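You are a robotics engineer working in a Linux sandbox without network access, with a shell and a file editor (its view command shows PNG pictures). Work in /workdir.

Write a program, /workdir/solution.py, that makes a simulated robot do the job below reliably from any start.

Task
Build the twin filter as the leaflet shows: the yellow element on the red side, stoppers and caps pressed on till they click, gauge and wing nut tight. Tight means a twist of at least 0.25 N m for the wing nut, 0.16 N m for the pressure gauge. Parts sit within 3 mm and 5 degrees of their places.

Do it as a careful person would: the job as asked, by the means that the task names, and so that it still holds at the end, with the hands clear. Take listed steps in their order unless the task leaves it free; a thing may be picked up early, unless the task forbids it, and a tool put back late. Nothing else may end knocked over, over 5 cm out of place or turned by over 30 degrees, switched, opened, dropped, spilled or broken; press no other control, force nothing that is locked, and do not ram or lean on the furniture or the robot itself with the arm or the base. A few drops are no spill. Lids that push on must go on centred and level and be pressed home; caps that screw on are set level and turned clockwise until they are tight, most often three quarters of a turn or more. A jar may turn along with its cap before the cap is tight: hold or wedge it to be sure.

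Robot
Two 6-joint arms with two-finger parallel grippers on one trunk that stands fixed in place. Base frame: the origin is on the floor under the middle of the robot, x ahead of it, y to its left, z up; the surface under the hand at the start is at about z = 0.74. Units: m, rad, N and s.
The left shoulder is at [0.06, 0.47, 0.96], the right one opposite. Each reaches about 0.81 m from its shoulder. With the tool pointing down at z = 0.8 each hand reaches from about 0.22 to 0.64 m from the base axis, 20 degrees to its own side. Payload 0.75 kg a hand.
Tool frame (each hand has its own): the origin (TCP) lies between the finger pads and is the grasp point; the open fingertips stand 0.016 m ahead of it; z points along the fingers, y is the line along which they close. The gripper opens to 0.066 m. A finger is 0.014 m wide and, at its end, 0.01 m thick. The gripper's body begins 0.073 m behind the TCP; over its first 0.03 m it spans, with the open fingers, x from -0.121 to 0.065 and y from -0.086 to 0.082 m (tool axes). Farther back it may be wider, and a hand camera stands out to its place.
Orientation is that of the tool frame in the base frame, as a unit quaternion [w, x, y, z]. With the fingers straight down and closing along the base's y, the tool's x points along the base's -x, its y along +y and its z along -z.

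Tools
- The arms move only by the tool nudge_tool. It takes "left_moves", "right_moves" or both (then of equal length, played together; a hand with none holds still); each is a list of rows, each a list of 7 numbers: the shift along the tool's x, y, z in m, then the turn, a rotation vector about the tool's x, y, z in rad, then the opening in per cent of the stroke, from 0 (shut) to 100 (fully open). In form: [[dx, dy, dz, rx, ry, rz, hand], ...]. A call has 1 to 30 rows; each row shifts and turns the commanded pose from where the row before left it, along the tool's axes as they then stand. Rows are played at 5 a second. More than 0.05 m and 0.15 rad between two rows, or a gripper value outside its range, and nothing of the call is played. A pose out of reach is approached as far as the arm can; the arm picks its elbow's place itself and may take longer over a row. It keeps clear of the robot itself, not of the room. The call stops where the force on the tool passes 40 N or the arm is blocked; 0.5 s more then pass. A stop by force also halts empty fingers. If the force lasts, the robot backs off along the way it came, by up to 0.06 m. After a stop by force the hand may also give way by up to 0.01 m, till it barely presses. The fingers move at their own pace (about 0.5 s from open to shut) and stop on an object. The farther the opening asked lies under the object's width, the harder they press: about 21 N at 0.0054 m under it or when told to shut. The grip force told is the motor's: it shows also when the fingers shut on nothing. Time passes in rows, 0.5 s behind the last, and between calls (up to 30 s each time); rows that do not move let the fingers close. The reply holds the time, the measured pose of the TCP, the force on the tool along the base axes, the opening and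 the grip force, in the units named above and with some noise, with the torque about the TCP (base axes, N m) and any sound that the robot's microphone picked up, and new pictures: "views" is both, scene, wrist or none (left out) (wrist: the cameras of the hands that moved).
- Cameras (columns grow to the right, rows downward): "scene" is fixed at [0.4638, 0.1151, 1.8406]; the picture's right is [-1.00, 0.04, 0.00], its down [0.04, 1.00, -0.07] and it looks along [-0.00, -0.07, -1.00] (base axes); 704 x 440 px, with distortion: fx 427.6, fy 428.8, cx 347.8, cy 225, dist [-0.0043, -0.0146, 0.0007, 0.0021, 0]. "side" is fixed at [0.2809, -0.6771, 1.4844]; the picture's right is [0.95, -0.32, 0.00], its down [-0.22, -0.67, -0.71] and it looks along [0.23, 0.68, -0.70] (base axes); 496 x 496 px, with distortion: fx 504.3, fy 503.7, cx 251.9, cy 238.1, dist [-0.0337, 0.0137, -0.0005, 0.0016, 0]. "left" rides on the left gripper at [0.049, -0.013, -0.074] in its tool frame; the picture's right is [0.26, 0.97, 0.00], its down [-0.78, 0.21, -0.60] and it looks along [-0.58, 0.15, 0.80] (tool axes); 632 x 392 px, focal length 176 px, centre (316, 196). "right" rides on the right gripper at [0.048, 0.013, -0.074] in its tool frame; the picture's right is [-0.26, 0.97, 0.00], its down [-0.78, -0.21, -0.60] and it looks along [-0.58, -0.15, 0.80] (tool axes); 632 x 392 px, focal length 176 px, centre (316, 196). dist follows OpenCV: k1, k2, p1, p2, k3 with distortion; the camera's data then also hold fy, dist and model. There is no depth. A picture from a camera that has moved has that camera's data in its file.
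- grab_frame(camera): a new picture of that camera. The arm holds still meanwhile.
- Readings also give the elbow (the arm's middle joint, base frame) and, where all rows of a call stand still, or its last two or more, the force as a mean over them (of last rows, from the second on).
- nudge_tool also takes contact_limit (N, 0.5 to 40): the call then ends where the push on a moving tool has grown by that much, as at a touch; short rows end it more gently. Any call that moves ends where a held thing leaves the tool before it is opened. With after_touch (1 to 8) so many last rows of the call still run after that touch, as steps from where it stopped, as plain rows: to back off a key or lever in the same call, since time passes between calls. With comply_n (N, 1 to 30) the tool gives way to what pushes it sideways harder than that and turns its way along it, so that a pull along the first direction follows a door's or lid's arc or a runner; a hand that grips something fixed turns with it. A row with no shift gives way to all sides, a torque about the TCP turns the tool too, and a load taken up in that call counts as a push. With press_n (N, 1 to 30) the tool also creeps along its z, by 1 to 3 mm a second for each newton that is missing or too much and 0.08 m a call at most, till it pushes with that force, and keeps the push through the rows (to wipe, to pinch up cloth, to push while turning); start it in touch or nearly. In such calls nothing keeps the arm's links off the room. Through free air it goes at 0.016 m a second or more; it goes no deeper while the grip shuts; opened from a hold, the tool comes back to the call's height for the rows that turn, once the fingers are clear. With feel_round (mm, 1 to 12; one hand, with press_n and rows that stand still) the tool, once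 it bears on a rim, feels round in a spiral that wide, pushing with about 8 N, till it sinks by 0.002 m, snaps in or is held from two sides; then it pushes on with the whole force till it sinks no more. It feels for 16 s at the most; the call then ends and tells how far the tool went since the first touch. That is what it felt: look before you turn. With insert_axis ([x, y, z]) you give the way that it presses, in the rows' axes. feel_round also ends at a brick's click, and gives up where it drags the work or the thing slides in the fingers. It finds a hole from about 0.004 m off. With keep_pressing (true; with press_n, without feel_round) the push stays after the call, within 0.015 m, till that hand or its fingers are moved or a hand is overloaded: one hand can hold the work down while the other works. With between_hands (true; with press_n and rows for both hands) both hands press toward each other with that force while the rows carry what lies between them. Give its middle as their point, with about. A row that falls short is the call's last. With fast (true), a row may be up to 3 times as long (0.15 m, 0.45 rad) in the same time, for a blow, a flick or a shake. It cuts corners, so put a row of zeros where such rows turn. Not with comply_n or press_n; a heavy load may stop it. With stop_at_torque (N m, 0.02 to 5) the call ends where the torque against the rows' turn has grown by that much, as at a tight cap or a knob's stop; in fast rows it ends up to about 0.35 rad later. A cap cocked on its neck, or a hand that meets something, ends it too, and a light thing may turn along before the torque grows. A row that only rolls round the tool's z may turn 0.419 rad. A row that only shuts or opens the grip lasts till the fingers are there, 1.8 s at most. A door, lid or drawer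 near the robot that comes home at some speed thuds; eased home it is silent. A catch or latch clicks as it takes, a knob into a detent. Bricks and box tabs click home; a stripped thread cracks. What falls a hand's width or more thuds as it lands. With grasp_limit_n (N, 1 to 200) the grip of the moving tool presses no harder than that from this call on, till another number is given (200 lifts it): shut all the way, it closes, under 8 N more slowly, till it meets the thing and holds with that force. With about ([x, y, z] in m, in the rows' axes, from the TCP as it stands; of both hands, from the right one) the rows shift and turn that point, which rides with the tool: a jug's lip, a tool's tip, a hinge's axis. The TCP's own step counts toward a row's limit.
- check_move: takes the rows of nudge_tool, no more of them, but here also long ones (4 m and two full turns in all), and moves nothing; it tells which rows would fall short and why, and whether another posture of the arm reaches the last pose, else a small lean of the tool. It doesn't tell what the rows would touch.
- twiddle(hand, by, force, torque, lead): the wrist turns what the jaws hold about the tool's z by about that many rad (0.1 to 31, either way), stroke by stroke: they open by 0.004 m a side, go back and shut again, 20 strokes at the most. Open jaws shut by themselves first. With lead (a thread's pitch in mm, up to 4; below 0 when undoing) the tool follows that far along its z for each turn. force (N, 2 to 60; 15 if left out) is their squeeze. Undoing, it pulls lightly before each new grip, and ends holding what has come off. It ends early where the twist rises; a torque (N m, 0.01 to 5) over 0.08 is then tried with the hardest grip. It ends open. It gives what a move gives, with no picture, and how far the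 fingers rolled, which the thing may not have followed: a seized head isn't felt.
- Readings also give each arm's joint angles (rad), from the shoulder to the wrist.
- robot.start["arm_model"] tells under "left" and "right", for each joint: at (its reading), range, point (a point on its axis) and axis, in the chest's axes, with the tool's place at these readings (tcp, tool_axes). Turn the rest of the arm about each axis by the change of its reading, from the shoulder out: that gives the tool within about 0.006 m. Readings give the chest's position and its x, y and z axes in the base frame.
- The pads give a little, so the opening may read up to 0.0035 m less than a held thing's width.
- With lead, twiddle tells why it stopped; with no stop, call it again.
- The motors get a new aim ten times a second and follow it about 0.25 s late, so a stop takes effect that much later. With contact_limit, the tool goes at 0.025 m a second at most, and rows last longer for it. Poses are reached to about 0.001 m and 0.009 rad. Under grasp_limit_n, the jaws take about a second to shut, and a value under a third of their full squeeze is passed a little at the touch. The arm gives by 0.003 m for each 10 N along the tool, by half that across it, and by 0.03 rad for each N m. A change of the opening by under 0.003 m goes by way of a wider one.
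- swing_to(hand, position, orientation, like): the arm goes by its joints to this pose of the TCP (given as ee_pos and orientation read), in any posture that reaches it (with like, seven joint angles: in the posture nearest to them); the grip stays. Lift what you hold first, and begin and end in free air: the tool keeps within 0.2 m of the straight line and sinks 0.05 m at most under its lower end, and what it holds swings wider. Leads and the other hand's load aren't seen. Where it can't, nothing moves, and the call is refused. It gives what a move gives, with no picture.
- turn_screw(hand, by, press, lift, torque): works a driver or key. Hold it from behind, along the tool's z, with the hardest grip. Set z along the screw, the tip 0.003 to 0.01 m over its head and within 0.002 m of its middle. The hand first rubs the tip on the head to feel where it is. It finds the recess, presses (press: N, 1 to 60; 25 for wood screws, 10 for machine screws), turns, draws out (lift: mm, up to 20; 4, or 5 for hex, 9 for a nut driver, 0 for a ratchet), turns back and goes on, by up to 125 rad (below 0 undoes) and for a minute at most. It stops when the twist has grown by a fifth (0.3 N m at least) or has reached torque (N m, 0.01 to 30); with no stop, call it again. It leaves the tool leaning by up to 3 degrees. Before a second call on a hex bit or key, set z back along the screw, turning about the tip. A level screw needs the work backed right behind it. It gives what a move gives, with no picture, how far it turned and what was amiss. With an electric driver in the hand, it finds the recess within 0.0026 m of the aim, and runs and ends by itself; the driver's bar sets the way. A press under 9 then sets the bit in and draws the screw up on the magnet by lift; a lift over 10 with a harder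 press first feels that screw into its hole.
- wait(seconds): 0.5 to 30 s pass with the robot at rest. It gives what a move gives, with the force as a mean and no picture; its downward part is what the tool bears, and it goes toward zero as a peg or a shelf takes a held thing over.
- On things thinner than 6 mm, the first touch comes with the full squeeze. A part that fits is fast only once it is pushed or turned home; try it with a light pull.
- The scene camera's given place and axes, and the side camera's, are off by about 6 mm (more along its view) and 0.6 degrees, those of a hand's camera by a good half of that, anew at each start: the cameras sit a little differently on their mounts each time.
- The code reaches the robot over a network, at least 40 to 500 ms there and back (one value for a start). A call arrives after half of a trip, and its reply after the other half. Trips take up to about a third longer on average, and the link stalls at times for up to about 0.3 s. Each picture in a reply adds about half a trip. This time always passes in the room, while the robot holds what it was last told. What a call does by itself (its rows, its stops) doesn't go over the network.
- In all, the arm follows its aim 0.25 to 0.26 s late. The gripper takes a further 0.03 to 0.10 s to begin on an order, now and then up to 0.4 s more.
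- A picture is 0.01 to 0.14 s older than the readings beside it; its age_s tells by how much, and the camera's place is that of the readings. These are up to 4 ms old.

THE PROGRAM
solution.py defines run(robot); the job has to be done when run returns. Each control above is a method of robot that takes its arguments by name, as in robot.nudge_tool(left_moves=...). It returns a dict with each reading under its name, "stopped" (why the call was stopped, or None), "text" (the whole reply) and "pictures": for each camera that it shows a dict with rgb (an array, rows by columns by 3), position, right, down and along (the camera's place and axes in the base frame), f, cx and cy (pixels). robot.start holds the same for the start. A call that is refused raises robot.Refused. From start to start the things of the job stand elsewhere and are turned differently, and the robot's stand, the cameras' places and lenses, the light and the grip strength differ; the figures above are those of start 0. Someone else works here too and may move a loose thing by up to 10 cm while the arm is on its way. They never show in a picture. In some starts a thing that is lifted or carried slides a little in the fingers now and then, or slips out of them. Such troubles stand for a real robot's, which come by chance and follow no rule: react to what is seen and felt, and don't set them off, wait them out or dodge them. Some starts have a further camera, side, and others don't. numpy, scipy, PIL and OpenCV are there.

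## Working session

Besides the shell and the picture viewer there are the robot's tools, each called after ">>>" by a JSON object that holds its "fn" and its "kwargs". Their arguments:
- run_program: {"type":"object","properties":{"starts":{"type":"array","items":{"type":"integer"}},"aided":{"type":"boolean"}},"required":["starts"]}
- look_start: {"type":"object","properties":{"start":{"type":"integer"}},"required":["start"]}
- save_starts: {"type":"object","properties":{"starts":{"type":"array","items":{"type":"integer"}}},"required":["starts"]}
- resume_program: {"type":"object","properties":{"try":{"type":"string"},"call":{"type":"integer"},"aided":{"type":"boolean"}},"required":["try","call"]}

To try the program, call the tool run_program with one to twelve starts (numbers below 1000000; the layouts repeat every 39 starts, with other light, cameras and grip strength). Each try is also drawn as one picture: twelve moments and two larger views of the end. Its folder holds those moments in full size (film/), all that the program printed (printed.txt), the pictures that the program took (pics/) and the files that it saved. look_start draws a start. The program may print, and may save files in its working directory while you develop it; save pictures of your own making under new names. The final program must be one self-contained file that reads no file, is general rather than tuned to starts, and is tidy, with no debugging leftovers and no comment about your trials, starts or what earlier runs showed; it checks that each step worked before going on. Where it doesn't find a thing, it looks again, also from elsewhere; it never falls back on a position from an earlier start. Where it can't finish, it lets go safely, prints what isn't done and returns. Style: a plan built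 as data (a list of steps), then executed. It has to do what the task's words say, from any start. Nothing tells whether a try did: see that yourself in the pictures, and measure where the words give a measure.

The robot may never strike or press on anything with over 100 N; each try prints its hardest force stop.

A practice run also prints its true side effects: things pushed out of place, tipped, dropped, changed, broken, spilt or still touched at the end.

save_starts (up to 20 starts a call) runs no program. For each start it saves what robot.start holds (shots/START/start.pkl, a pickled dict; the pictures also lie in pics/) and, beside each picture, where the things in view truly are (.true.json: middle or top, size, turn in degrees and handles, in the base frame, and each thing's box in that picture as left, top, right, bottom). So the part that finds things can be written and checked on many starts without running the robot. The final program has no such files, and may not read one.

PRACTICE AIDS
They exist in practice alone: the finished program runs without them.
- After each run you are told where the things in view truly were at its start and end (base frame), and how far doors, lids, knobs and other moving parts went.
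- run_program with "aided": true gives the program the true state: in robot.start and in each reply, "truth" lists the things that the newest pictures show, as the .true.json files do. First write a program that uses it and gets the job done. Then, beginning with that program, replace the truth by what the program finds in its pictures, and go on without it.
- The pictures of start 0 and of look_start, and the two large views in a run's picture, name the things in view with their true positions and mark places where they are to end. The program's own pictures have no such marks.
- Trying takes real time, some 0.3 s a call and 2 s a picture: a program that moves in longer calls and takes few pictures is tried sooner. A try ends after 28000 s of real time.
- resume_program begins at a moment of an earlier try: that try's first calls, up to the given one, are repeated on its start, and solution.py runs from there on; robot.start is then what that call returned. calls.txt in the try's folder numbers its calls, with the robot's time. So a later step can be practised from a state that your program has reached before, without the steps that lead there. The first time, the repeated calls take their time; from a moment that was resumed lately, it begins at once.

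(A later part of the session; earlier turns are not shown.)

```bash
cd /workdir; cat src/a_geometry.py src/c_arm.py src/e_parts.py | grep -v '^\s*$'
```

```text
import math
from copy import copy
from dataclasses import dataclass
from functools import lru_cache
from itertools import chain, combinations
import cv2
import numpy as np
from scipy.sparse.csgraph import dijkstra
from scipy.spatial import ConvexHull
from scipy.spatial.transform import Rotation
MM = 0.001
DEG = math.pi / 180
UP = np.array([0.0, 0.0, 1.0])
TABLE = 0.74
SIDES = ("left", "right")
# ---------------------------------------------------------------- rigid motions
def rot(vector):
    return cv2.Rodrigues(np.asarray(vector, float).reshape(3, 1))[0]
def rotvec(matrix):
    return Rotation.from_matrix(matrix).as_rotvec()
def rot_z(angle):
    c, s = math.cos(angle), math.sin(angle)
    return np.array([[c, -s, 0], [s, c, 0], [0, 0, 1]])
def frame(origin=(0, 0, 0), axes=None):
    pose = np.eye(4)
    pose[:3, 3] = origin
    if axes is not None:
        pose[:3, :3] = axes
    return pose
def inverse(pose):
    return frame(-pose[:3, :3].T @ pose[:3, 3], pose[:3, :3].T)
def apply(pose, points):
    return np.asarray(points, float) @ pose[:3, :3].T + pose[:3, 3]
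def shifted(pose, shift):
    return frame(pose[:3, 3] + shift, pose[:3, :3])
def nudged(pose, twist):
    """The pose shifted by twist[:3] and turned about its own origin by twist[3:]."""
    return frame(pose[:3, 3] + twist[:3], rot(twist[3:]) @ pose[:3, :3])
def offset(start, end):
    """The twist that takes start to end, see nudged."""
    return np.r_[end[:3, 3] - start[:3, 3], rotvec(end[:3, :3] @ start[:3, :3].T)]
def norm(vector):
    return float(np.linalg.norm(vector))
def unit(vector):
    return np.asarray(vector, float) / max(norm(vector), 1e-12)
def skew(v):
    return np.array([[0, -v[2], v[1]], [v[2], 0, -v[0]], [-v[1], v[0], 0.0]])
def lever(arm):
    """Maps a twist about one point to the same motion about a point that lies arm away."""
    matrix = np.eye(6)
    matrix[:3, 3:] = -skew(arm)
    return matrix
def turn_between(start, end):
    """The smallest turn, as a rotation vector, that takes one direction to the other."""
    axis = np.cross(start, end)
    return unit(axis) * math.atan2(norm(axis), float(np.dot(start, end)))
def heading(vector):
    return math.atan2(vector[1], vector[0])
def tilt(pose):
    return math.acos(max(-1.0, min(1.0, pose[2, 2])))
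def spread(shift, turn):
    """The covariance of a twist, from standard deviations in mm and degrees."""
    return np.diag(np.r_[np.broadcast_to(shift, 3) * MM, np.broadcast_to(turn, 3) * DEG] ** 2)
from b_shapes import *  #dev
# ---------------------------------------------------------------- the arms
SHOULDER = np.array([0.06, 0.47, 0.0])
UPPER_ARM = np.array([0.0596, 0.0, 0.3])
FOREARM = 0.3
HAND = 0.1997
STROKE = 0.066
JOINT_LOW = np.array([-2.9, -1.7, 0.42, -2.9, 0.1, -2.97])
JOINT_HIGH = np.array([2.9, 1.17, 2.95, 2.9, 2.14, 2.97])
STIFFNESS = np.array([43.0, 265.0, 227.0, 10.0, 37.0, 10.4])
LINK_WEIGHTS = (7.8, 10.9, 11.3)
ROW_SHIFT, ROW_TURN, MOST_ROWS = 0.045, 0.14, 30
STRAIN = 26.0
class Trouble(Exception):
    """A step did not go as planned; it may be tried again."""
class Lost(Trouble):
    """Things may no longer be where they were thought to be."""
def turns(axis, angles):
    """A stack of rotations about one of the coordinate axes."""
    cos, sin = np.cos(angles), np.sin(angles)
    a, b = (axis + 1) % 3, (axis + 2) % 3
    stack = np.zeros(np.shape(angles) + (3, 3))
    stack[..., axis, axis] = 1
    stack[..., a, a], stack[..., a, b], stack[..., b, a], stack[..., b, b] = cos, -sin, sin, cos
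    return stack
def frames(origins, axes):
    origins = np.asarray(origins, float)
    stack = np.zeros(np.broadcast_shapes(origins.shape[:-1], axes.shape[:-2]) + (4, 4))
    stack[..., :3, :3], stack[..., :3, 3], stack[..., 3, 3] = axes, origins, 1
    return stack
def pointing(azimuth, lean):
    """Tool axes for fingers that point down, leaning towards the azimuth, and close level."""
    return turns(2, azimuth) @ np.diag([-1.0, 1.0, -1.0]) @ turns(1, -np.asarray(lean, float))
class Linkage:
    """The geometry of one arm. Joint vectors and poses may come in stacks."""
    def __init__(self, root):
        self.root, self.shoulder = root, root[:3, 3]
    def links(self, joints):
        """Elbow, wrist, tool pose and the six joint axes."""
        link, axes = self.root[:3, :3], []
        for index, axis in enumerate((2, 1, 1, 2, 1, 2)):
            link = link @ turns(axis, joints[..., index])
            axes.append(link[..., axis])
            if index == 1:
                elbow = self.shoulder + link @ UPPER_ARM
        wrist = elbow + FOREARM * axes[3]
        return elbow, wrist, frames(wrist + HAND * axes[5], link), np.stack(axes, -2)
    def forward(self, joints):
        return self.links(joints)[2]
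    def inverse(self, poses):
        """Joint angles for tool poses, elbow up; a wrist out of reach gives a straight elbow."""
        poses = inverse(self.root) @ poses
        x, y, z = np.moveaxis(poses[..., :3, 3] - HAND * poses[..., :3, 2], -1, 0)
        upper, kink = norm(UPPER_ARM), math.atan2(UPPER_ARM[0], UPPER_ARM[2])
        bend = np.arccos(((x * x + y * y + z * z - upper ** 2 - FOREARM ** 2) / (2 * upper * FOREARM)).clip(-1, 1))
        waist = np.arctan2(y, x)
        lift = np.arctan2(np.hypot(x, y), z) - np.arctan2(FOREARM * np.sin(bend), upper + FOREARM * np.cos(bend))
        rest = np.swapaxes(turns(2, waist) @ turns(1, lift + bend), -1, -2) @ poses[..., :3, :3]
        return np.stack([waist, lift - kink, bend + kink, np.arctan2(rest[..., 1, 2], rest[..., 0, 2]),
                         np.arccos(rest[..., 2, 2].clip(-1, 1)), np.arctan2(rest[..., 2, 1], -rest[..., 2, 0])], -1)
    def jacobian(self, joints):
        """The tool's twist for each joint's turn, one joint a column."""
        elbow, wrist, tool, axes = self.links(joints)
        pivots = np.array([self.shoulder, self.shoulder, elbow, wrist, wrist, wrist])
        return np.c_[np.cross(axes, tool[:3, 3] - pivots), axes].T
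    def burden(self, joints):
        """The torque of the arm's own weight on each joint."""
        elbow, wrist, tool, axes = self.links(joints)
        pivots = np.array([self.shoulder, self.shoulder, elbow, wrist, wrist, wrist])
        centres = (0.24 * self.shoulder + 0.76 * elbow, (elbow + wrist) / 2, apply(tool, (-0.01, 0, -0.11)))
        torque = np.zeros(6)
        for centre, weight, carriers in zip(centres, LINK_WEIGHTS, (2, 3, 6)):
            torque[:carriers] -= weight * np.cross(axes, centre - pivots)[:carriers, 2]
        return torque
class Play:
    """Learns how far each joint's command has to lead the joint, for sag and for friction.
    The lead is: drift + sag * load + sense * (friction + growth * |load|). A Kalman filter keeps
    these terms, and with them the error of the commanded pose, which the robot does not tell.
    """
    def __init__(self):
        drift, sag = [0, 0, 5e-3, 0, 0, 0], [0, -0.5, -0.5, -0.1, -0.1, 0]
        friction, growth = [3.5e-3, 12e-3, 4e-3, 3.5e-3, 4.5e-3, 3.5e-3], [0, 0.25, 0.3, 0.1, 0.1, 0]
        self.terms = np.r_[drift, sag, friction, growth]
        doubt = np.r_[[0.002] * 3, [0.01] * 3, [3e-3] * 6, [0.2] * 6, 1e-3, 4e-3, 3e-3, [1.5e-3] * 3, [0.1] * 6]
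        self.cov = np.diag(doubt ** 2)
    @staticmethod
    def basis(load, sense):
        return np.hstack([np.eye(6), np.diag(load), np.diag(sense), np.diag(sense * np.abs(load))])
    def lead(self, load, sense):
        return self.basis(load, sense) @ self.terms
    def forget_command(self):
        self.cov[:6], self.cov[:, :6] = 0, 0
        self.cov[:6, :6] = spread(5, 1)
    def sure(self):
        return np.trace(self.cov[:3, :3]) < (6 * MM) ** 2
    def learn(self, lead, load, sense, travel, jacobian):
        """Takes in the lead seen after a free move; gives the twist by which the command is off."""
        self.cov[6:12, 6:12] += np.eye(6) * 3e-3 ** 2 * min(1.0, 0.02 + norm(travel))
        basis = self.basis(load, sense)
        rows = np.hstack([-np.linalg.inv(jacobian), basis])
        scatter = np.where(np.abs(travel) > 2e-3, 2e-3, 6e-3)
        gain = self.cov @ rows.T @ np.linalg.inv(rows @ self.cov @ rows.T + np.diag(scatter ** 2))
        change = gain @ (lead - basis @ self.terms)
        self.cov -= gain @ rows @ self.cov
        self.terms += change[6:]
        return change[:6]
class Arm:
    """Moves one arm along joint paths. Joints and poses are the true ones: readings plus offsets."""
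    def __init__(self, robot, side):
        self.robot, self.side = robot, side
        sign = 1 if side == "left" else -1
        self.linkage = self.nominal = Linkage(frame(np.round(robot.start["chest position"], 2) + SHOULDER * (1, sign, 1)))
        self.signs = np.array([-sign, 1, 1, -sign, 1, -sign])
        right, down = np.array([0.256 * sign, 0.9667, 0]), np.array([-0.7757, 0.2056 * sign, -0.5966])
        axes = Rotation.from_matrix(np.array([right, down, np.cross(right, down)]).T).as_matrix()
        self.mount = frame((0.0486, -0.013 * sign, -0.074), axes)
        self.offsets, self.sense, self.play = np.zeros(6), np.zeros(6), Play()
        self.jaws, self.heard = STROKE, []
        self.part = self.held = self.grasp = None
        self.take(robot.start)
        self.command = self.nominal.forward(self.read)
    def take(self, reply):
        self.reply = reply
        self.read = np.array(reply[self.side + "_joint angles"])[[0, 1, 3, 4, 5, 6]] * self.signs
        self.opening, self.twist = reply[self.side + "_opening"], reply[self.side + "_ft_torque"][2]
        self.strained = norm(reply[self.side + "_contact_force"]) > STRAIN
        self.heard += [line for line in reply["text"].lower().splitlines() if line.startswith("heard")]
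    @property
    def joints(self):
        return self.read + self.offsets
    @property
    def pose(self):
        return self.linkage.forward(self.joints)
    def solve(self, poses):
        return self.linkage.inverse(poses)
    def room(self, joints):
        """How far the joints are from the nearest end of their ranges; below 0 out of reach."""
        read = joints - self.offsets
        return np.minimum(np.minimum(read - JOINT_LOW, JOINT_HIGH - read).min(-1), joints[..., 2] - JOINT_LOW[2])
    def aim(self, joints, sense):
        """The joint command under which the arm comes to rest at these joints."""
        return joints - self.offsets + self.play.lead(self.linkage.burden(joints) / STIFFNESS, sense)
    def lag(self):
        """How far each joint stands behind its command, beyond its play."""
        return self.nominal.inverse(self.command) - self.aim(self.joints, self.sense)
    def send(self, aims, views="none", **options):
        """Plays joint commands as rows of tool moves; a stop ends them with Trouble."""
        poses, last = [], self.command
        for goal in self.nominal.forward(np.array(aims)):
            twist = offset(last, goal)
            count = math.ceil(max(norm(twist[:3]) / ROW_SHIFT, norm(twist[3:]) / ROW_TURN, 1e-3))
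            poses += [nudged(last, twist * (index + 1) / count) for index in range(count)]
            last = goal
        while poses:
            batch, poses = [self.command] + poses[:MOST_ROWS], poses[MOST_ROWS:]
            steps = [inverse(start) @ end for start, end in zip(batch, batch[1:])]
            rows = [np.r_[step[:3, 3], rotvec(step[:3, :3]), 100 * self.jaws / STROKE].tolist() for step in steps]
            try:
                self.take(self.robot.nudge_tool(**{self.side + "_moves": rows}, views=views, **options))
            except self.robot.Refused as refusal:
                raise Trouble(f"the {self.side} arm refused a move: {refusal}") from refusal
            self.command = batch[-1]
            if "out of reach" in self.reply["text"] and not self.reply["stopped"]:
                self.command = self.nominal.forward(self.aim(self.joints, self.sense))
                self.play.forget_command()
            if self.reply["stopped"]:
                self.command, self.sense = self.nominal.forward(self.read), np.zeros(6)
                self.play.forget_command()
                raise Lost(f"the {self.side} arm was stopped: {self.reply['stopped']}")
    def follow(self, path, wrench=None, free=True, **options):
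        """Goes through the joint waypoints, taking up each joint's play before it turns back.
        A wrench (force and torque about the TCP) is what the tool is to exert meanwhile.
        """
        start = here = self.joints
        aims = []
        for index, goal in enumerate(path):
            moved = np.abs(goal - here) > 1e-3
            sense = np.where(moved, np.sign(goal - here), self.sense)
            if index == 0 and norm(sense - self.sense) > 0 and len(path) > 1:
                aims.append(self.aim(here, sense))
            self.sense, here = sense, np.where(moved, goal, here)
            aims.append(self.aim(goal, sense))
            if wrench is not None:
                aims[-1] += self.linkage.jacobian(goal).T @ wrench / STIFFNESS
        self.send(aims + aims[-1:] * 2, **options)
        if free and wrench is None and (np.abs(self.lag()).max() < 0.06 or not self.play.sure()):
            aimed, reach = self.nominal.inverse(self.command), self.command[:3, 3] - self.nominal.shoulder
            twist = self.play.learn(aimed - self.read, self.linkage.burden(self.joints) / STIFFNESS, self.sense,
                                    self.joints - start, lever(-reach) @ self.nominal.jacobian(aimed))
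            self.command = nudged(self.command, lever(reach) @ twist)
    def line(self, goal, pitch=0.01, start=None):
        """Joint waypoints for a straight move of the tool."""
        start = self.pose if start is None else start
        twist = offset(start, goal)
        count = math.ceil(max(norm(twist[:3]), 0.15 * norm(twist[3:]), 1e-6) / pitch)
        return self.solve(np.array([nudged(start, twist * (index + 1) / count) for index in range(count)]))
    def glide(self, goal, pitch=0.01, **options):
        path = self.line(goal, pitch)
        if self.room(path).min() < -0.06:
            raise Trouble(f"the {self.side} arm cannot reach that far")
        self.follow(path, **options)
    def lift(self, rise):
        """Goes straight up, as far as the arm can; a shoulder that sticks is asked again."""
        goal = shifted(self.pose, UP * rise)
        for _ in range(3):
            path = self.line(goal)
            path = path[np.cumprod(self.room(path) > min(-0.03, self.room(self.joints))).astype(bool)]
            if len(path):
                self.follow(path)
            if self.pose[2, 3] > goal[2, 3] - 8 * MM:
                return
    def settle(self, goal, within=0.8 * MM, point=(0, 0, 0), tries=6):
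        """Corrects the pose till that point of the tool is where it should be; gives the miss."""
        for attempt in range(tries + 1):
            miss = norm(apply(goal, point) - apply(self.pose, point))
            if attempt == tries or (miss < within and norm(offset(self.pose, goal)[3:]) < 0.6 * DEG):
                return miss
            self.glide(goal)
    def relax(self, wrench):
        """Takes the strain off the joints where they stand, but for that wrench."""
        self.sense = np.zeros(6)
        self.follow([self.joints], wrench=wrench)
    def stay(self, rows=1, **options):
        self.send([self.nominal.inverse(self.command)] * rows, **options)
    def grip(self, width, **options):
        """Opens or shuts the jaws where the arm stands and waits till they are there."""
        self.jaws = min(max(width, 0.0), STROKE)
        self.stay(3, **options)
from d_fitting import *  #dev
# ---------------------------------------------------------------- the things of the job
def base_shape():
    rounds = [(0, 17.8, 3.6, 0, 29.8, 184.4), (0, -36, 11.6, 5.6, 29.8, 41.3)]
    marks = [[(x, -55.7, z) for x, z in ((-44.8, 11.9), (44.8, 11.9), (44.8, 24.2), (-44.8, 24.2), (-44.8, 11.9))]]
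    rim = [(0, 70), (69.4, 70), (69.4, 61.2), (76.8, 61.2), (76.8, 70), (111.7, 70), (122, 59.7), (122, 45.7),
           (113.2, 45.7), (113.2, 38.3), (122, 38.3), (122, 0)]
    for side in (-1, 1):
        rounds += [(58 * side, 17.8, *sizes) for sizes in ((20.7, 0, 29.8, 43.7), (18, 0, 46, 46), (7, 0, 46, 65.7))]
        rounds += [(82 * side, -36, *sizes) for sizes in ((15.7, 0, 29.8, 32.2), (7.05, 0, 32.2, 43.9), (5.5, 4, 46.3, 46.3))]
        marks += [[(x * side, y * half, 8) for x, y in rim] for half in (-1, 1)]
    plate = [(x, y, z) for x, y in box(-122, 122, -70, 70, 10.3) for z in (0, 7.6)]
    return Shape(rounds, [(box(-104.5, 104.5, -55.7, 51.8), 9.8, 29.8)], marks, [plate])
def board_shapes():
    """The two wooden boards that are fixed to the table beside the base."""
    posts = [(x, y, radius, bore, 8.8, 20.8) for x in (-45, 45) for y, radius, bore in ((30, 18.9, 0), (-45, 12.9, 8))]
    rests = [(box(x - 19, x + 19, y - 1.9, y + 1.9), 8.8, 14.8) for x in (-45, 45) for y in (10.5, 49.5)]
    pegs = [(-45, -35, 11.9, 5.1, 8.8, 20), (45, -35, 3, 0, 8.8, 15.2)]
    rails = [(box(x - 4.7, x + 4.7, 15, 64.6), 8.8, 18) for x in (-45, 45)]
    return (Shape(posts, [(box(-84.7, 84.7, -69.7, 69.7), 0.5, 8.8)] + rests),
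            Shape(pegs, [(box(-94.9, 94.9, -69.7, 69.7), 0.5, 8.8)] + rails))
def leaflet_shape():
    sheet = [(-208, 0, 4), (208, 0, 4), (208, 149, 261), (-208, 149, 261)]
    return Shape(marks=[sheet + sheet[:1]], lumps=[sheet + [(x, y, 0) for x in (-208, 208) for y in (0, 160)]], pitch=6)
@lru_cache(None)
def finger_shape(half_mm):
    """Both fingers, as they hide things from the hand's camera."""
    blade = [(8, 0, 16), (-1, 0, 16), (8, 2, 16), (-1, 2, 16), (19, 5, -37), (19, 23, -37), (-23, 6, -50),
             (-23, 25, -50), (19, 7, -58), (19, 25, -58), (-21, 7, -58), (-21, 25, -58)]
    knuckle = [(x, y, z) for x, z in ((19, -36), (27, -41), (30, -49), (27, -56), (19, -58)) for y in (5.5, 25)]
    root = [(x, y, z) for x in (-20, 20) for y in (7, 25) for z in (-58, -73)]
    lumps = [[(x, side * (half_mm + y), z) for x, y, z in lump] for lump in (blade, knuckle, root) for side in (-1, 1)]
    rail = [(x, y, z) for x in (-25, 22) for y in (-100, 100) for z in (-69, -90)]
    return Shape(marks=[[(8, half_mm, 16), (-1, half_mm, 16)]], lumps=lumps + [rail])
def circle(radius, z, x=0.0):
    angles = np.linspace(0, 2 * math.pi, max(12, int(1.5 * radius)) + 1)
    return [(x + radius * math.cos(angle), radius * math.sin(angle), z) for angle in angles]
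def turned(*pieces, bands=(), pitch=2.0):
    """A round part from its pieces (radius, bore, bottom, top) and the bands (radius, z) round it."""
    return Shape([(0, 0, *piece) for piece in pieces], marks=[circle(*band) for band in bands], pitch=pitch)
def nut_shape():
    wing = [(8, 2.9), (13.1, 4.4), (23.6, 14.2), (23.8, 23.8), (19.2, 27), (11.1, 21.9), (7.6, 13)]
    marks = [[(side * x, y, z) for x, z in wing] for side in (-1, 1) for y in (-2.45, 2.45)]
    marks += [[(side * x, y, z) for y in (-2.45, 2.45)] for side in (-1, 1) for x, z in wing[2:6]]
    lumps = [[(side * x, y, z) for x, z in wing for y in (-2.45, 2.45)] for side in (-1, 1)]
    return Shape([(0, 0, 8.7, 4.4, 0.7, 12.9)], marks=marks, lumps=lumps, pitch=1.5)
def yoke_shape():
    holes = [circle(radius, z, x) for x, radius in ((-58.1, 5.85), (0, 4.75), (58.1, 5.85)) for z in (0.4, 11.6)]
    return Shape(slabs=[(box(-75, 75, -12.9, 12.9), 0.4, 11.6)], marks=holes, pitch=2.0)
@dataclass(frozen=True)
class Grip:
    """A way to hold a part: its width there and how low the fingertips reach on it, in mm.
    With cant, the hand comes tipped sideways and the part rights itself between the pads. A grip
    that is not firm slips off under a hard twist.
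    """
    width: float
    tips: float
    along: float = 0.0
    azimuth: float = 0.0
    cant: float = 0.0
    cost: float = 0.0
    firm: bool = True
    def fits(self, opening):
        return -5 < opening / MM - self.width < 2
@dataclass(frozen=True, eq=False)
class Kind:
    """A sort of part. Its origin lies under its middle as it stands; sizes are in mm.
    rests are the tilts about its x, in degrees, at which it can lie on a level surface.
    """
    name: str
    paints: str
    shape: Shape
    height: float
    grips: tuple
    rests: tuple
    count: int = 1
    round: bool = True
    reversible: bool = False
BASE, BOARDS, LEAFLET = base_shape(), board_shapes(), leaflet_shape()
BOARD_TOP, BLOCK_TOP = 9 * MM, 30 * MM
CAP_SHAPE = turned((11.87, 0, 0.7, 17.2), bands=((7.4, 0.7),), pitch=1.5)
ELEMENT_SHAPE = turned((16.7, 7.6, 0.5, 74.9), bands=((16.7, 5.5), (16.7, 70.4)))
ELEMENT_GRIPS = (Grip(34, 53), Grip(34, 35, cost=0.6), Grip(34, 8, cost=4))
GAUGE_SHAPE = turned((4.75, 0, 0.8, 8.9), (7.7, 0, 8.9, 17.6), (20, 0, 17.6, 33.7), (17.84, 0, 35, 35))
STOPPER_SHAPE = turned((7.1, 0, 1, 10.5), (15.96, 0, 10.5, 13.5), (7.64, 0, 13.5, 26.5), pitch=1.5)
TUBE_SHAPE = turned((24.8, 22.2, 1.2, 114.9), bands=((25.45, 23.3), (25.45, 81.8)), pitch=2.5)
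TUBE_GRIPS = (Grip(50, 92), Grip(50, 60, cost=0.6), Grip(50, 15, cost=4))
LID_SHAPE = turned((21.35, 0, 2.5, 8.6), (26.25, 0, 8.6, 20.2), (4.7, 0, 20.2, 28.7))
YOKE_GRIPS = tuple(Grip(26, 5 if cant else 2, along, cant=cant * DEG, cost=(along / 22) ** 2 + 0.3 * abs(cant))
                   for along in (0, -18, 18, -46, 46) for cant in (0, -10, 10))
NUT_GRIPS = (Grip(48, 14, azimuth=math.pi / 2, firm=False), Grip(18, 5, cost=0.3))
GAUGE = Kind("pressure gauge", "black grey", GAUGE_SHAPE, 35, (Grip(40, 20),), (0, 48, 90, 180))
RED_CAP = Kind("red port cap", "red", CAP_SHAPE, 18, (Grip(24, 4.5),), (0, 90, 180))
BLUE_CAP = Kind("blue port cap", "blue", CAP_SHAPE, 18, (Grip(24, 4.5),), (0, 90, 180))
RING = Kind("seal ring", "black", turned((26.75, 21.8, 0.8, 4.6)), 5, (Grip(54, 0.6),), (0, 17), count=2,
            reversible=True)
YELLOW_ELEMENT = Kind("yellow filter element", "yellow", ELEMENT_SHAPE, 75, ELEMENT_GRIPS, (0, 90, 180))
WHITE_ELEMENT = Kind("white filter element", "grey", ELEMENT_SHAPE, 75, ELEMENT_GRIPS, (0, 90, 180))
STOPPER = Kind("green stopper", "green", STOPPER_SHAPE, 27, (Grip(16, 17.5), Grip(32, 6, cost=2)), (0, 46, 123, 180),
               count=2)
TUBE = Kind("polished tube", "black grey", TUBE_SHAPE, 115, TUBE_GRIPS, (0, 90), count=2)
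LID = Kind("tube lid", "grey", LID_SHAPE, 30, (Grip(53, 8.5),), (0, 90, 157), count=2)
YOKE = Kind("blue yoke", "blue", yoke_shape(), 12, YOKE_GRIPS, (0, 90), round=False, reversible=True)
NUT = Kind("wing nut", "yellow", nut_shape(), 27, NUT_GRIPS, (0, 90, 180), round=False)
EDGEWISE_YOKE = Kind("blue yoke", "blue", Shape(slabs=[(box(-75, 75, -5.6, 5.6), 0.4, 25.6)], pitch=2.0), 26,
                     tuple(Grip(53, 14, along, cost=abs(along) / 40) for along in (0, -25, 25)), (0,), round=False)
KINDS = (YOKE, RED_CAP, BLUE_CAP, YELLOW_ELEMENT, WHITE_ELEMENT, LID, GAUGE, STOPPER, TUBE, RING, NUT)
@dataclass(frozen=True)
class Step:
    """One step of the leaflet: a part, where its origin goes on the base and how it is put on.
    mouths are the heights over that place at which the part may catch on its way down, and rest the
    height at which it stops by itself, all in mm. onto is the kind of part that it sits on, where
    that is not the base; twist is the least twist of a screwed part; berth is the least gap, in mm,
    that the hand keeps from other things; with sways the part is worked through its last mouth.
    """
    name: str
    kind: Kind
    place: tuple
    way: str
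    mouths: tuple
    rest: float = 0.0
    onto: Kind = None
    twist: float = 0.0
    berth: float = 1.2
    sways: bool = False
    @property
    def seat(self):
        return frame(np.array(self.place) * MM)
@dataclass(eq=False)
class Part:
    """One part as it is known. Once it is on the base it has its step and its pose on the base.
    doubted tells that it once seemed to have moved; twist is what it last took to turn it.
    """
    kind: Kind
    pose: np.ndarray
    cov: np.ndarray
    step: Step = None
    on_base: np.ndarray = None
    done: bool = False
    doubted: bool = False
    twist: float = 0.0
    @property
    def middle(self):
        return apply(self.pose, self.kind.shape.middle)
    @property
    def top(self):
        return apply(self.pose, self.kind.shape.points)[:, 2].max()
SEATS = (("red", -58), ("blue", 58))
PLAN = [
    Step("screw in the pressure gauge", GAUGE, (0, -36, 34.3), "screw", (7,), 3.3, twist=0.16, berth=4.5),
    Step("press the red cap on the red port", RED_CAP, (-82, -36, 32.5), "press", (14,), 1.5),
    Step("press the blue cap on the blue port", BLUE_CAP, (82, -36, 32.5), "press", (14,), 1.5),
    *[Step(f"lay a seal ring on the {side} side", RING, (x, 17.8, 29.8), "lay", (39, 16), 2, sways=True)
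      for side, x in SEATS],
    Step("set the yellow element on the red side", YELLOW_ELEMENT, (-58, 17.8, 46), "lay", (22.5,)),
    Step("set the white element on the blue side", WHITE_ELEMENT, (58, 17.8, 46), "lay", (22.5,)),
    Step("press a stopper into the yellow element", STOPPER, (-58, 17.8, 111), "press", (10,), 1, YELLOW_ELEMENT),
    Step("press a stopper into the white element", STOPPER, (58, 17.8, 111), "press", (10,), 1, WHITE_ELEMENT),
    *[Step(f"set a tube on the {side} side", TUBE, (x, 17.8, 34.8), "lay", (103, 11)) for side, x in SEATS],
    *[Step(f"put a lid on the {side} side", LID, (x, 17.8, 141.8), "lay", (8,), onto=TUBE) for side, x in SEATS],
    Step("lay the yoke over the rod and the lids", YOKE, (0, 17.8, 161.8), "lay", (22.6, 8.7)),
    Step("screw on the wing nut", NUT, (0, 17.8, 173.8), "screw", (10.6,), 7.5, twist=0.25),
]
```

```bash
cd /workdir; cat src/j_handling.py | grep -v '^\s*$'
```

```text
from i_cell import *  #dev
# ---------------------------------------------------------------- handling one part
SNUG, SLIPPED = spread((1.2, 0.6, 1.2), (0.7, 0.8, 0.7)), spread((4, 0.6, 4), (1.2, 10, 1.2))
NOTCH, WRIST_ROLL = 2.5 * DEG, np.eye(6)[5]
def push(tool, held, force):
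    """The wrench at the TCP that presses a held part down."""
    return np.r_[-UP * force, np.cross(tool[:3, :3] @ held[:3, 3], -UP * force)]
class Hand:
    """Picks parts up with one arm, puts them down and fits them, watching with the hand's camera."""
    def __init__(self, cell, arm):
        self.cell, self.arm = cell, arm
        self.say = cell.robot.say  #dev
    def reach(self, pose):
        self.cell.go(self.arm, self.arm.solve(pose))
    # ---- picking up
    def choose_grasp(self, part, wanted, stay):
        """The cheapest grasp, given what each grip and lean will cost later; with stay, one near the hand."""
        part.pose = levelled(part.kind, part.pose)
        tools = part.pose @ approach_table(part.kind)
        costs = rate_picks(self.cell.space(self.arm), part.kind, part.pose) + wanted[..., None]
        costs += 2 * stay * np.linalg.norm(tools[..., :3, :3] - self.arm.pose[:3, :3], axis=(-1, -2))
        if not np.isfinite(costs.min()):
            raise Trouble(f"the {part.kind.name} offers no grasp")
        best = np.unravel_index(costs.argmin(), costs.shape)
        self.say('  grasp', best[0], 'lean %.0f az %d cost %.1f' % (LEANS[best[1]] / DEG, best[2], costs[best]))  #dev
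        return part.kind.grips[best[0]], tools[best], inverse(grasp_table(part.kind)[best])
    def sight(self, part):
        """Fits a loose part in a new picture and checks those near it; gives how far that moved it."""
        cell, shape, before = self.cell, part.kind.shape, part.middle
        picture = cell.look(self.arm)
        views, close = cell.views([picture], shape, part.pose), part.cov + spread((1.2, 1.2, 0.3), (0.2, 0.2, 0.1))
        wide = close + spread((4, 4, 2), (5, 5, 0.1 if part.kind.round and math.sin(tilt(part.pose)) < 0.3 else 5))
        fit, jumped = track(views, shape, part.pose, close, wide)
        self.say('  sight %.2f %d sur %.0f' % (fit.score, fit.count, fit.surprise), jumped, tw(offset(part.pose, fit.pose)))  #dev
        if fit.score < 0.35 or fit.surprise > 35:
            cell.parts.remove(part)
            raise Lost(f"the {part.kind.name} is not where it was")
        part.pose, part.cov = fit.pose, fit.cov + spread(0.4, 0.15)
        part.pose = cell.grounded(part)
        if shape in (CAP_SHAPE, STOPPER_SHAPE):
            other = locate(views, shape, upended(shape, fit.pose), spread(1, 2), 2, 500)
            self.say('  upended %.2f %d merits %.1f %.1f' % (other.score, other.count, fit.merit(), other.merit()))  #dev
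            if other.merit() > 1.15 * fit.merit() + 0.3:
                part.pose = other.pose
                raise Trouble(f"the {part.kind.name} lies the other way up")
        cell.check(picture, [near for near in cell.loose() if near is not part and norm(near.middle - before) < 0.2])
        return norm(part.middle - before)
    def approach(self, part, wanted):
        """Brings the open hand just over the part, till two looks agree on where that is."""
        arm = self.arm
        for look in range(5):
            grip, tool, held = self.choose_grasp(part, wanted, stay=look > 0)
            arm.jaws = gape(grip)
            over = part.top - apply(tool, PAD)[2] + 6 * MM
            stands = [shifted(tool, UP * (over + rise * MM)) for rise in ((7,) if look else (40, 28, 16))]
            joints = arm.solve(np.array(stands))
            usable = (arm.room(joints) > 0) & (self.cell.space(arm).clearance(joints, arm.jaws) > 3 * MM)
            self.reach(stands[usable.argmax() if usable.any() else -1])
            if self.sight(part) < 3 * MM and look:
                grip, tool, held = self.choose_grasp(part, wanted, stay=True)
                arm.jaws = gape(grip)
                self.reach(shifted(tool, UP * (over + 3 * MM)))
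                arm.settle(shifted(tool, UP * (over + 3 * MM)), 1.5 * MM, PAD, 3)
                return grip, tool, held, over
        raise Lost(f"the {part.kind.name} does not keep still")
    def sink_to(self, tool):
        """Goes down to a pose close by, making up for the joints' friction; the fingertips may touch down early."""
        arm = self.arm
        for sink, allowed in ((-2, -math.inf), (0, 0.8), (1.5, 0.8), (3, 2), (5, 3), (7, 4)):
            arm.glide(shifted(tool, -UP * sink * MM), free=False)
            short = (arm.pose[2, 3] - tool[2, 3]) / MM
            if short < allowed or (arm.strained and sink >= 0):
                break
        self.say('  at grasp', sink, tw(offset(tool, arm.pose)), 'STRAINED' * arm.strained)  #dev
        if arm.strained or sink > 3:
            arm.relax(np.zeros(6))
        if short > 4:
            raise Lost(f"the {arm.side} fingers met something")
    def take_hold(self, part, grip, tool, held):
        """Goes to the grasp from close by and shuts the jaws on the part."""
        arm = self.arm
        self.sink_to(tool)
        miss = inverse(arm.pose) @ tool
        try:
            arm.grip(0, grasp_limit_n=200)
            arm.stay(2)
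            self.say('  gripped %.1f force %.1f' % (arm.opening * 1e3, arm.reply[arm.side + '_grasp_force']))  #dev
            if not grip.fits(arm.opening):
                raise Lost(f"the jaws did not close on the {part.kind.name}")
        except Trouble:
            arm.grip(gape(grip))
            raise
        self.cell.handled.add(part.kind)
        in_plane = offset(frame(PAD), miss @ frame(PAD)) * (1, 0, 1, 0, 1, 0)
        arm.part, arm.held = part, nudged(frame(PAD), in_plane) @ frame(-PAD) @ held
        arm.grasp = arm.held
    def pick(self, part, grip, tool, held, over):
        self.take_hold(part, grip, tool, held)
        self.arm.lift(over + 15 * MM)
        self.see_held(self.cell.look(self.arm))
    def see_held(self, picture):
        """Fits the held part in the picture, as it may have slid in the fingers."""
        arm, about_pad = self.arm, lever(self.arm.grasp[:3, 3] - PAD)
        close, wide = (turned_cov(arm.pose, about_pad @ cov @ about_pad.T) for cov in (SNUG, SLIPPED))
        fit, slid = track([picture], arm.part.kind.shape, arm.pose @ arm.grasp, close, wide)
        self.say('  held %.2f %d' % (fit.score, fit.count), slid and 'SLID', tw(offset(arm.grasp, inverse(arm.pose) @ fit.pose)), 'op %.1f' % (arm.opening * 1e3))  #dev
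        if fit.score < 0.33 or not self.holds():
            raise Lost(f"the {arm.part.kind.name} does not sit in the fingers as it should")
        arm.held = inverse(arm.pose) @ fit.pose
        if slid:
            arm.grasp = arm.held
    def holds(self):
        """Whether the jaws are shut on their part, not on nothing or on a post that it has slid down."""
        arm = self.arm
        in_the_open = gap_to(self.cell.bodies(), apply(arm.pose, PAD)[None])[0] > 4 * MM
        return any(grip.fits(arm.opening) for grip in arm.part.kind.grips) or (arm.opening > 3 * MM and in_the_open)
    def topple(self, part, tool):
        """Tips a yoke that stands on its edge over with a rising push, to the side where there is more room."""
        cell, arm = self.cell, self.arm
        cell.parts.remove(part)
        ends = [shifted(tool, way * 0.045 * tool[:3, 1]) for way in (-1, 1)]
        lying = [apply(shifted(part.pose, way * 0.02 * tool[:3, 1]), YOKE.shape.points + UP * 3 * MM) for way in (-1, 1)]
        rooms = (cell.space(arm).clearance(arm.solve(np.array(ends)), STROKE).clip(None, 5 * MM)
                 + [gap_to(cell.bodies(), points).clip(None, 5 * MM).mean() / 2 for points in lying])
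        self.sink_to(tool)
        push_over = (ends[rooms.argmax()] - tool)[:3, 3]
        for share, rise in ((0.55, 0), (1, 12)):
            arm.glide(shifted(tool, share * push_over + UP * rise * MM), pitch=5 * MM, free=False)
        arm.lift(0.04)
    # ---- setting down
    def goal(self, seat, height):
        """The tool pose that holds the part at that height over the seat."""
        now = self.arm.pose @ self.arm.held
        axes = rot(turn_between(now[:3, 2], seat[:3, 2])) @ now[:3, :3]
        if self.arm.part.kind is YOKE:
            axes = max((seat[:3, :3], seat[:3, :3] @ rot_z(math.pi)), key=lambda way: way[:, 0] @ now[:3, 0])
        return frame(seat[:3, 3] + UP * height, axes) @ inverse(self.arm.held)
    def height(self, seat):
        return (self.arm.pose @ self.arm.held)[2, 3] - seat[2, 3]
    def askew(self):
        return norm(turn_between((self.arm.pose @ self.arm.held)[:3, 2], UP)) > 8 * DEG
    def ease(self, goal, sways):
        """Glides to a pose close by; with sways the hand rolls to and fro meanwhile, so that rubber does not catch."""
        arm = self.arm
        if sways:
            rolls = np.linspace(-1, 1, 9) * 3 * DEG / max(math.sin(tilt(goal)), 0.75)
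            gaps = self.cell.space(arm).clearance(arm.solve(goal) + np.outer(rolls, WRIST_ROLL), arm.opening)
            rolls, path = rolls[gaps > min(gaps[4], 2.5 * MM) - 0.5 * MM], arm.line(goal, 0.5 * MM)
            path[:-1] += np.outer(np.resize(rolls[[0, -1]], len(path) - 1), WRIST_ROLL)
            arm.follow(path, free=False)
        else:
            arm.glide(goal, free=False)
        if not self.holds():
            raise Lost(f"the {arm.part.kind.name} has slipped out")
    def lower(self, seat, start, end, sways=False):
        """Lowers the part in small steps till it is held up."""
        for aim in np.r_[np.arange(start, end + MM, -3 * MM), end]:
            self.ease(self.goal(seat, aim), sways)
            self.log(seat, 'to %.0f' % (aim * 1e3))  #dev
            if self.height(seat) > aim + (2 if self.arm.strained else 3.5 if sways else 5.5) * MM:
                break
    def let_go(self):
        """Eases off and opens the jaws; the part stays where it was held."""
        arm = self.arm
        arm.relax(push(arm.pose, arm.held, 2))
        arm.part.pose, arm.part.cov = arm.pose @ arm.held, spread(2, 1)
        arm.part = None
        arm.grip(arm.opening + 11 * MM)
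    def withdraw(self, part):
        self.arm.lift(part.top - apply(self.arm.pose, PAD)[2] + 0.02)
    def placings(self, place):
        """The tool poses that would set the held part down at this place, and their costs."""
        arm = self.arm
        return rate_placings(self.cell.space(arm), arm.part.kind, place, inverse(arm.held), arm.opening, 0.01)
    def put_down(self, place, watch=True):
        """Sets the held part on the table at this place."""
        part, (tools, costs) = self.arm.part, self.placings(place)
        if not np.isfinite(costs.min()):
            raise Trouble(f"the {part.kind.name} cannot be set down there as it is held")
        self.reach(shifted(tools[costs.argmin()], UP * 0.02))
        if watch:
            self.see_held(self.cell.look(self.arm))
        self.arm.glide(self.goal(place, 10 * MM))
        self.lower(place, 5 * MM, -4 * MM)
        self.let_go()
        part.pose, part.cov = shifted(place, (part.pose - place)[:3, 3] * (1, 1, 0)), spread((3, 3, 0.5), (0.5, 0.5, 2))
        self.withdraw(part)
    # ---- fitting on the base
    def see_seat(self, step):
        """Looks at the held part and at what it goes on; gives the seat's pose."""
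        cell, picture = self.cell, self.cell.look(self.arm)
        self.see_held(picture)
        base = cell.see_base(self.arm, picture)
        seat = base @ step.seat
        for below in cell.parts:
            if below.kind is step.onto and below.step and below.step.place[0] == step.place[0]:
                pose, shape = base @ below.on_base, below.kind.shape
                fit = locate(cell.views([picture], shape, pose), shape, pose, spread((1, 1, 0.7), (0.8, 0.8, 0.1)), tries=400)
                self.say('  onto %.2f %d' % (fit.score, fit.count), tw(offset(seat, fit.pose @ inverse(pose) @ seat)))  #dev
                if fit.score > 0.35:
                    seat = fit.pose @ inverse(pose) @ seat
        return seat
    def bring(self, step):
        """Carries the held part to just over its seat."""
        arm, space = self.arm, self.cell.space(self.arm)
        for slack in (2 * MM, 5 * MM):
            tools, costs = rate_fittings(space, step, self.cell.base, inverse(arm.held), arm.opening, slack)
            if np.isfinite(costs.min()):
                return self.reach(shifted(tools[costs.argmin()], UP * (step.mouths[0] + 12) * MM))
        raise Trouble(f"the {step.kind.name} cannot be fitted as it is held")
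    def line_up(self, step, height, aside):
        """Centres the part at that height over its seat, shifted aside; gives that shifted seat."""
        for look in range(7):
            seat = shifted(self.see_seat(step), aside)
            miss = offset(self.arm.pose @ self.arm.held, self.goal(seat, height) @ self.arm.held)
            self.log(seat, 'hover')  #dev
            sideways = norm(miss[:2]) + 0.5 * step.kind.shape.reach * abs(miss[5])
            if (look and sideways < (0.5 + 0.1 * look) * MM and abs(miss[2]) < 3 * MM) or look == 6 or self.askew():
                return seat
            self.arm.glide(self.goal(seat, height + 2 * MM * (sideways > 2 * MM)))
    def pass_mouth(self, step, mouth, later):
        """Takes the part through a mouth, down to the later one; where it catches, lifts it and tries again.
        Gives the seat's pose, or None if the part does not pass or has turned in the fingers.
        """
        floor, sways = max(later + 6, mouth - 20) if later else step.rest, step.sways and not later
        for attempt in range(6):
            aside = rot_z(2.4 * attempt)[:, 0] * 0.5 * MM * math.sqrt(max(0, attempt - 1))
            seat = self.line_up(step, (mouth + 4) * MM, aside)
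            if self.askew():
                break
            self.lower(seat, mouth * MM, (floor if later else floor - 4) * MM, sways)
            back = self.goal(seat, (mouth + 5) * MM)
            if sways:
                self.see_held(self.cell.look(self.arm))
                self.log(seat, 'seen')  #dev
            if self.height(seat) < min(floor + 4, (floor + mouth) / 2) * MM and not self.askew():
                return seat
            self.say('  STUCK')  #dev
            self.ease(back, sways)
        return None
    def insert(self, step):
        """Brings the part down to where it rests by itself; gives the seat's pose."""
        for _ in range(2):
            self.bring(step)
            self.arm.heard.clear()
            for mouth, later in zip(step.mouths, step.mouths[1:] + (0,)):
                seat = self.pass_mouth(step, mouth, later)
                if seat is None:
                    break
            else:
                return seat
            self.say('  DRAW OUT')  #dev
            self.arm.lift((step.mouths[0] + 12) * MM - self.height(self.cell.base @ step.seat))
        raise Trouble(f"the {step.kind.name} does not go on")
    def clicked(self):
        """Whether the last sound of a catch was that of its taking hold."""
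        sounds = [sound for sound in self.arm.heard if any(word in sound for word in ("snap", "click", "pop"))]
        return bool(sounds) and "pop" not in sounds[-1]
    def press(self, seat):
        """Presses harder and harder till the part clicks."""
        arm, tool = self.arm, self.goal(seat, self.height(seat))
        for force in range(6, 25, 3):
            arm.follow([arm.solve(tool)], wrench=push(tool, arm.held, force))
            self.log(seat, 'F %d' % force)  #dev
            if self.clicked():
                return
        raise Trouble(f"the {arm.part.kind.name} does not click")
    def leave_on(self, step, seat, height=0.0):
        """Lets go of the part as one that is on the base."""
        part = self.arm.part
        yaw = heading((inverse(seat) @ self.arm.pose @ self.arm.held)[:3, 0])
        part.step, part.on_base = step, step.seat @ frame(UP * height, rot_z(yaw))
        self.let_go()
        self.cell.move_base(self.cell.base)
    def inspect(self, part):
        """Looks whether a part that was let go sits in its place; if not, it counts as loose again."""
        cell, shape, picture = self.cell, part.kind.shape, self.cell.look(self.arm)
        pose, yaw = cell.see_base(self.arm, picture) @ part.on_base, 0.1 if part.kind.round else 3
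        fit, off = track(cell.views([picture], shape, pose), shape, pose, spread(1, (1, 1, yaw)), spread((3, 3, 6), (9, 9, yaw)))
        miss = inverse(pose) @ fit.pose
        self.say('  inspect %.2f %d' % (fit.score, fit.count), off, tw(offset(pose, fit.pose)))  #dev
        askew = tilt(miss) > (12 if part.kind is RING else 7) * DEG
        if fit.score < 0.3 or askew or norm(apply(miss, shape.middle) - shape.middle) > 4.5 * MM:
            part.step, part.done, part.pose, part.cov = None, False, fit.pose, fit.cov + spread(1, 1)
            raise Lost(f"the {part.kind.name} does not sit in its place")
    # ---- screwing
    def arc(self, step, seat):
        """Joint waypoints, a notch apart, that turn the held part clockwise as far as the arm is free to."""
        arm, turnings = self.arm, frames(np.zeros(3), turns(2, -np.arange(1, 73) * NOTCH))
        path = arm.solve(seat @ turnings @ inverse(seat) @ self.goal(seat, self.height(seat)))
        gaps, rooms = self.cell.space(arm).clearance(path, arm.opening), arm.room(path)
        smooth = np.abs(np.diff(path, axis=0, prepend=path[:1])).max(1) < 0.15
        free = smooth & (gaps > min(step.berth * MM, gaps[0]) - MM) & (rooms > min(0, rooms[0]) - 0.01)
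        return path[np.cumprod(free).astype(bool)]
    def stroke(self, step, seat, twist):
        """Turns the held part as far as it can or till it takes that twist; gives the angle and whether it did.
        The joints' friction shows in the twist that is read, the more the more the tool leans. Where
        the jaws slip off their grip, the stroke ends too.
        """
        arm, path, high = self.arm, self.arc(step, seat), self.height(seat) > 2.5 * MM
        friction, width, done, hard = 0.08 + 0.25 * math.sin(tilt(arm.pose)), arm.opening, 0, 0
        while hard < 2 and done < len(path):
            notches = 1 if hard else 2 if done and arm.part.twist > 0.6 * twist else 12 if high else 4
            arm.follow(path[done:done + notches][::-2][::-1], wrench=push(arm.pose, arm.held, 4))
            done = min(done + notches, len(path))
            self.log(seat, 'turn %d tq %.2f' % (round(done * NOTCH / DEG), arm.twist))  #dev
            if arm.opening < width - 4 * MM:
                break
            arm.part.twist = arm.twist - friction
            hard = hard + 1 if arm.part.twist > twist else 0
        return done * NOTCH, hard == 2
    def regrasps(self, part):
        """The grasps on a part on the base that allow a stroke: (cost, grip, tool in the part's frame, run)."""
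        arm, space, found = self.arm, self.cell.space(self.arm, [part], alone=True), []
        for grip, table in zip(part.kind.grips, grasp_table(part.kind)):
            tools = frames(np.zeros(3), turns(2, AZIMUTHS)) @ table[:, :1]
            costs = grip.cost + rate_stands(space, part.pose @ tools, gape(grip), (2 * MM,), part.step.berth)
            runs = stroke_runs(arm, part.pose @ tools, costs)
            costs = np.where(runs > 0, costs - 1.9 * runs + 0.7 * np.abs(tools[..., 2, 2] - arm.pose[2, 2]), np.inf)
            costs[:, (np.abs(np.sin(AZIMUTHS)) > 0.1) & (not part.kind.round)] = np.inf
            best = np.unravel_index(costs.argmin(), costs.shape)
            found.append((costs[best], grip, tools[best], runs[best]))
        return found
    def regrasp(self, part, grip, tool):
        """Takes hold of a part on the base anew; gives its seat, or None if it turns out to point another way."""
        cell, arm, shape = self.cell, self.arm, part.kind.shape
        arm.jaws = gape(grip) if part.kind.round else STROKE
        arm.stay(2)
        cell.go(arm, arm.solve(shifted(part.pose @ tool, UP * 2 * MM)), close=3 * MM)
        picture = cell.look(arm)
        base = cell.see_base(arm, picture)
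        pose, doubt = base @ part.on_base, spread((0.5, 0.5, 1.5), (0.3, 0.3, 0.1 if part.kind.round else 8))
        views, yaws = cell.views([picture], shape, pose), [0] if part.kind.round else np.arange(-4, 4) * math.pi / 8
        fit = max((locate(views, shape, pose @ frame(axes=rot_z(yaw)), doubt, 2, 500) for yaw in yaws), key=Fit.merit)
        self.say('  part %.2f' % fit.score, tw(offset(pose, fit.pose)), 'h %.1f' % ((inverse(base @ part.step.seat) @ fit.pose)[2, 3] * 1e3))  #dev
        if fit.score < 0.3:
            cell.parts.remove(part)
            raise Lost(f"the {part.kind.name} has left its place")
        change = offset(pose, fit.pose) * (0, 0, 1, 0, 0, 1)
        part.on_base = nudged(part.on_base, change)
        cell.move_base(cell.base)
        if abs(change[5]) > 15 * DEG:
            return None
        self.take_hold(part, grip, base @ part.on_base @ tool, inverse(tool))
        return base @ part.step.seat
```

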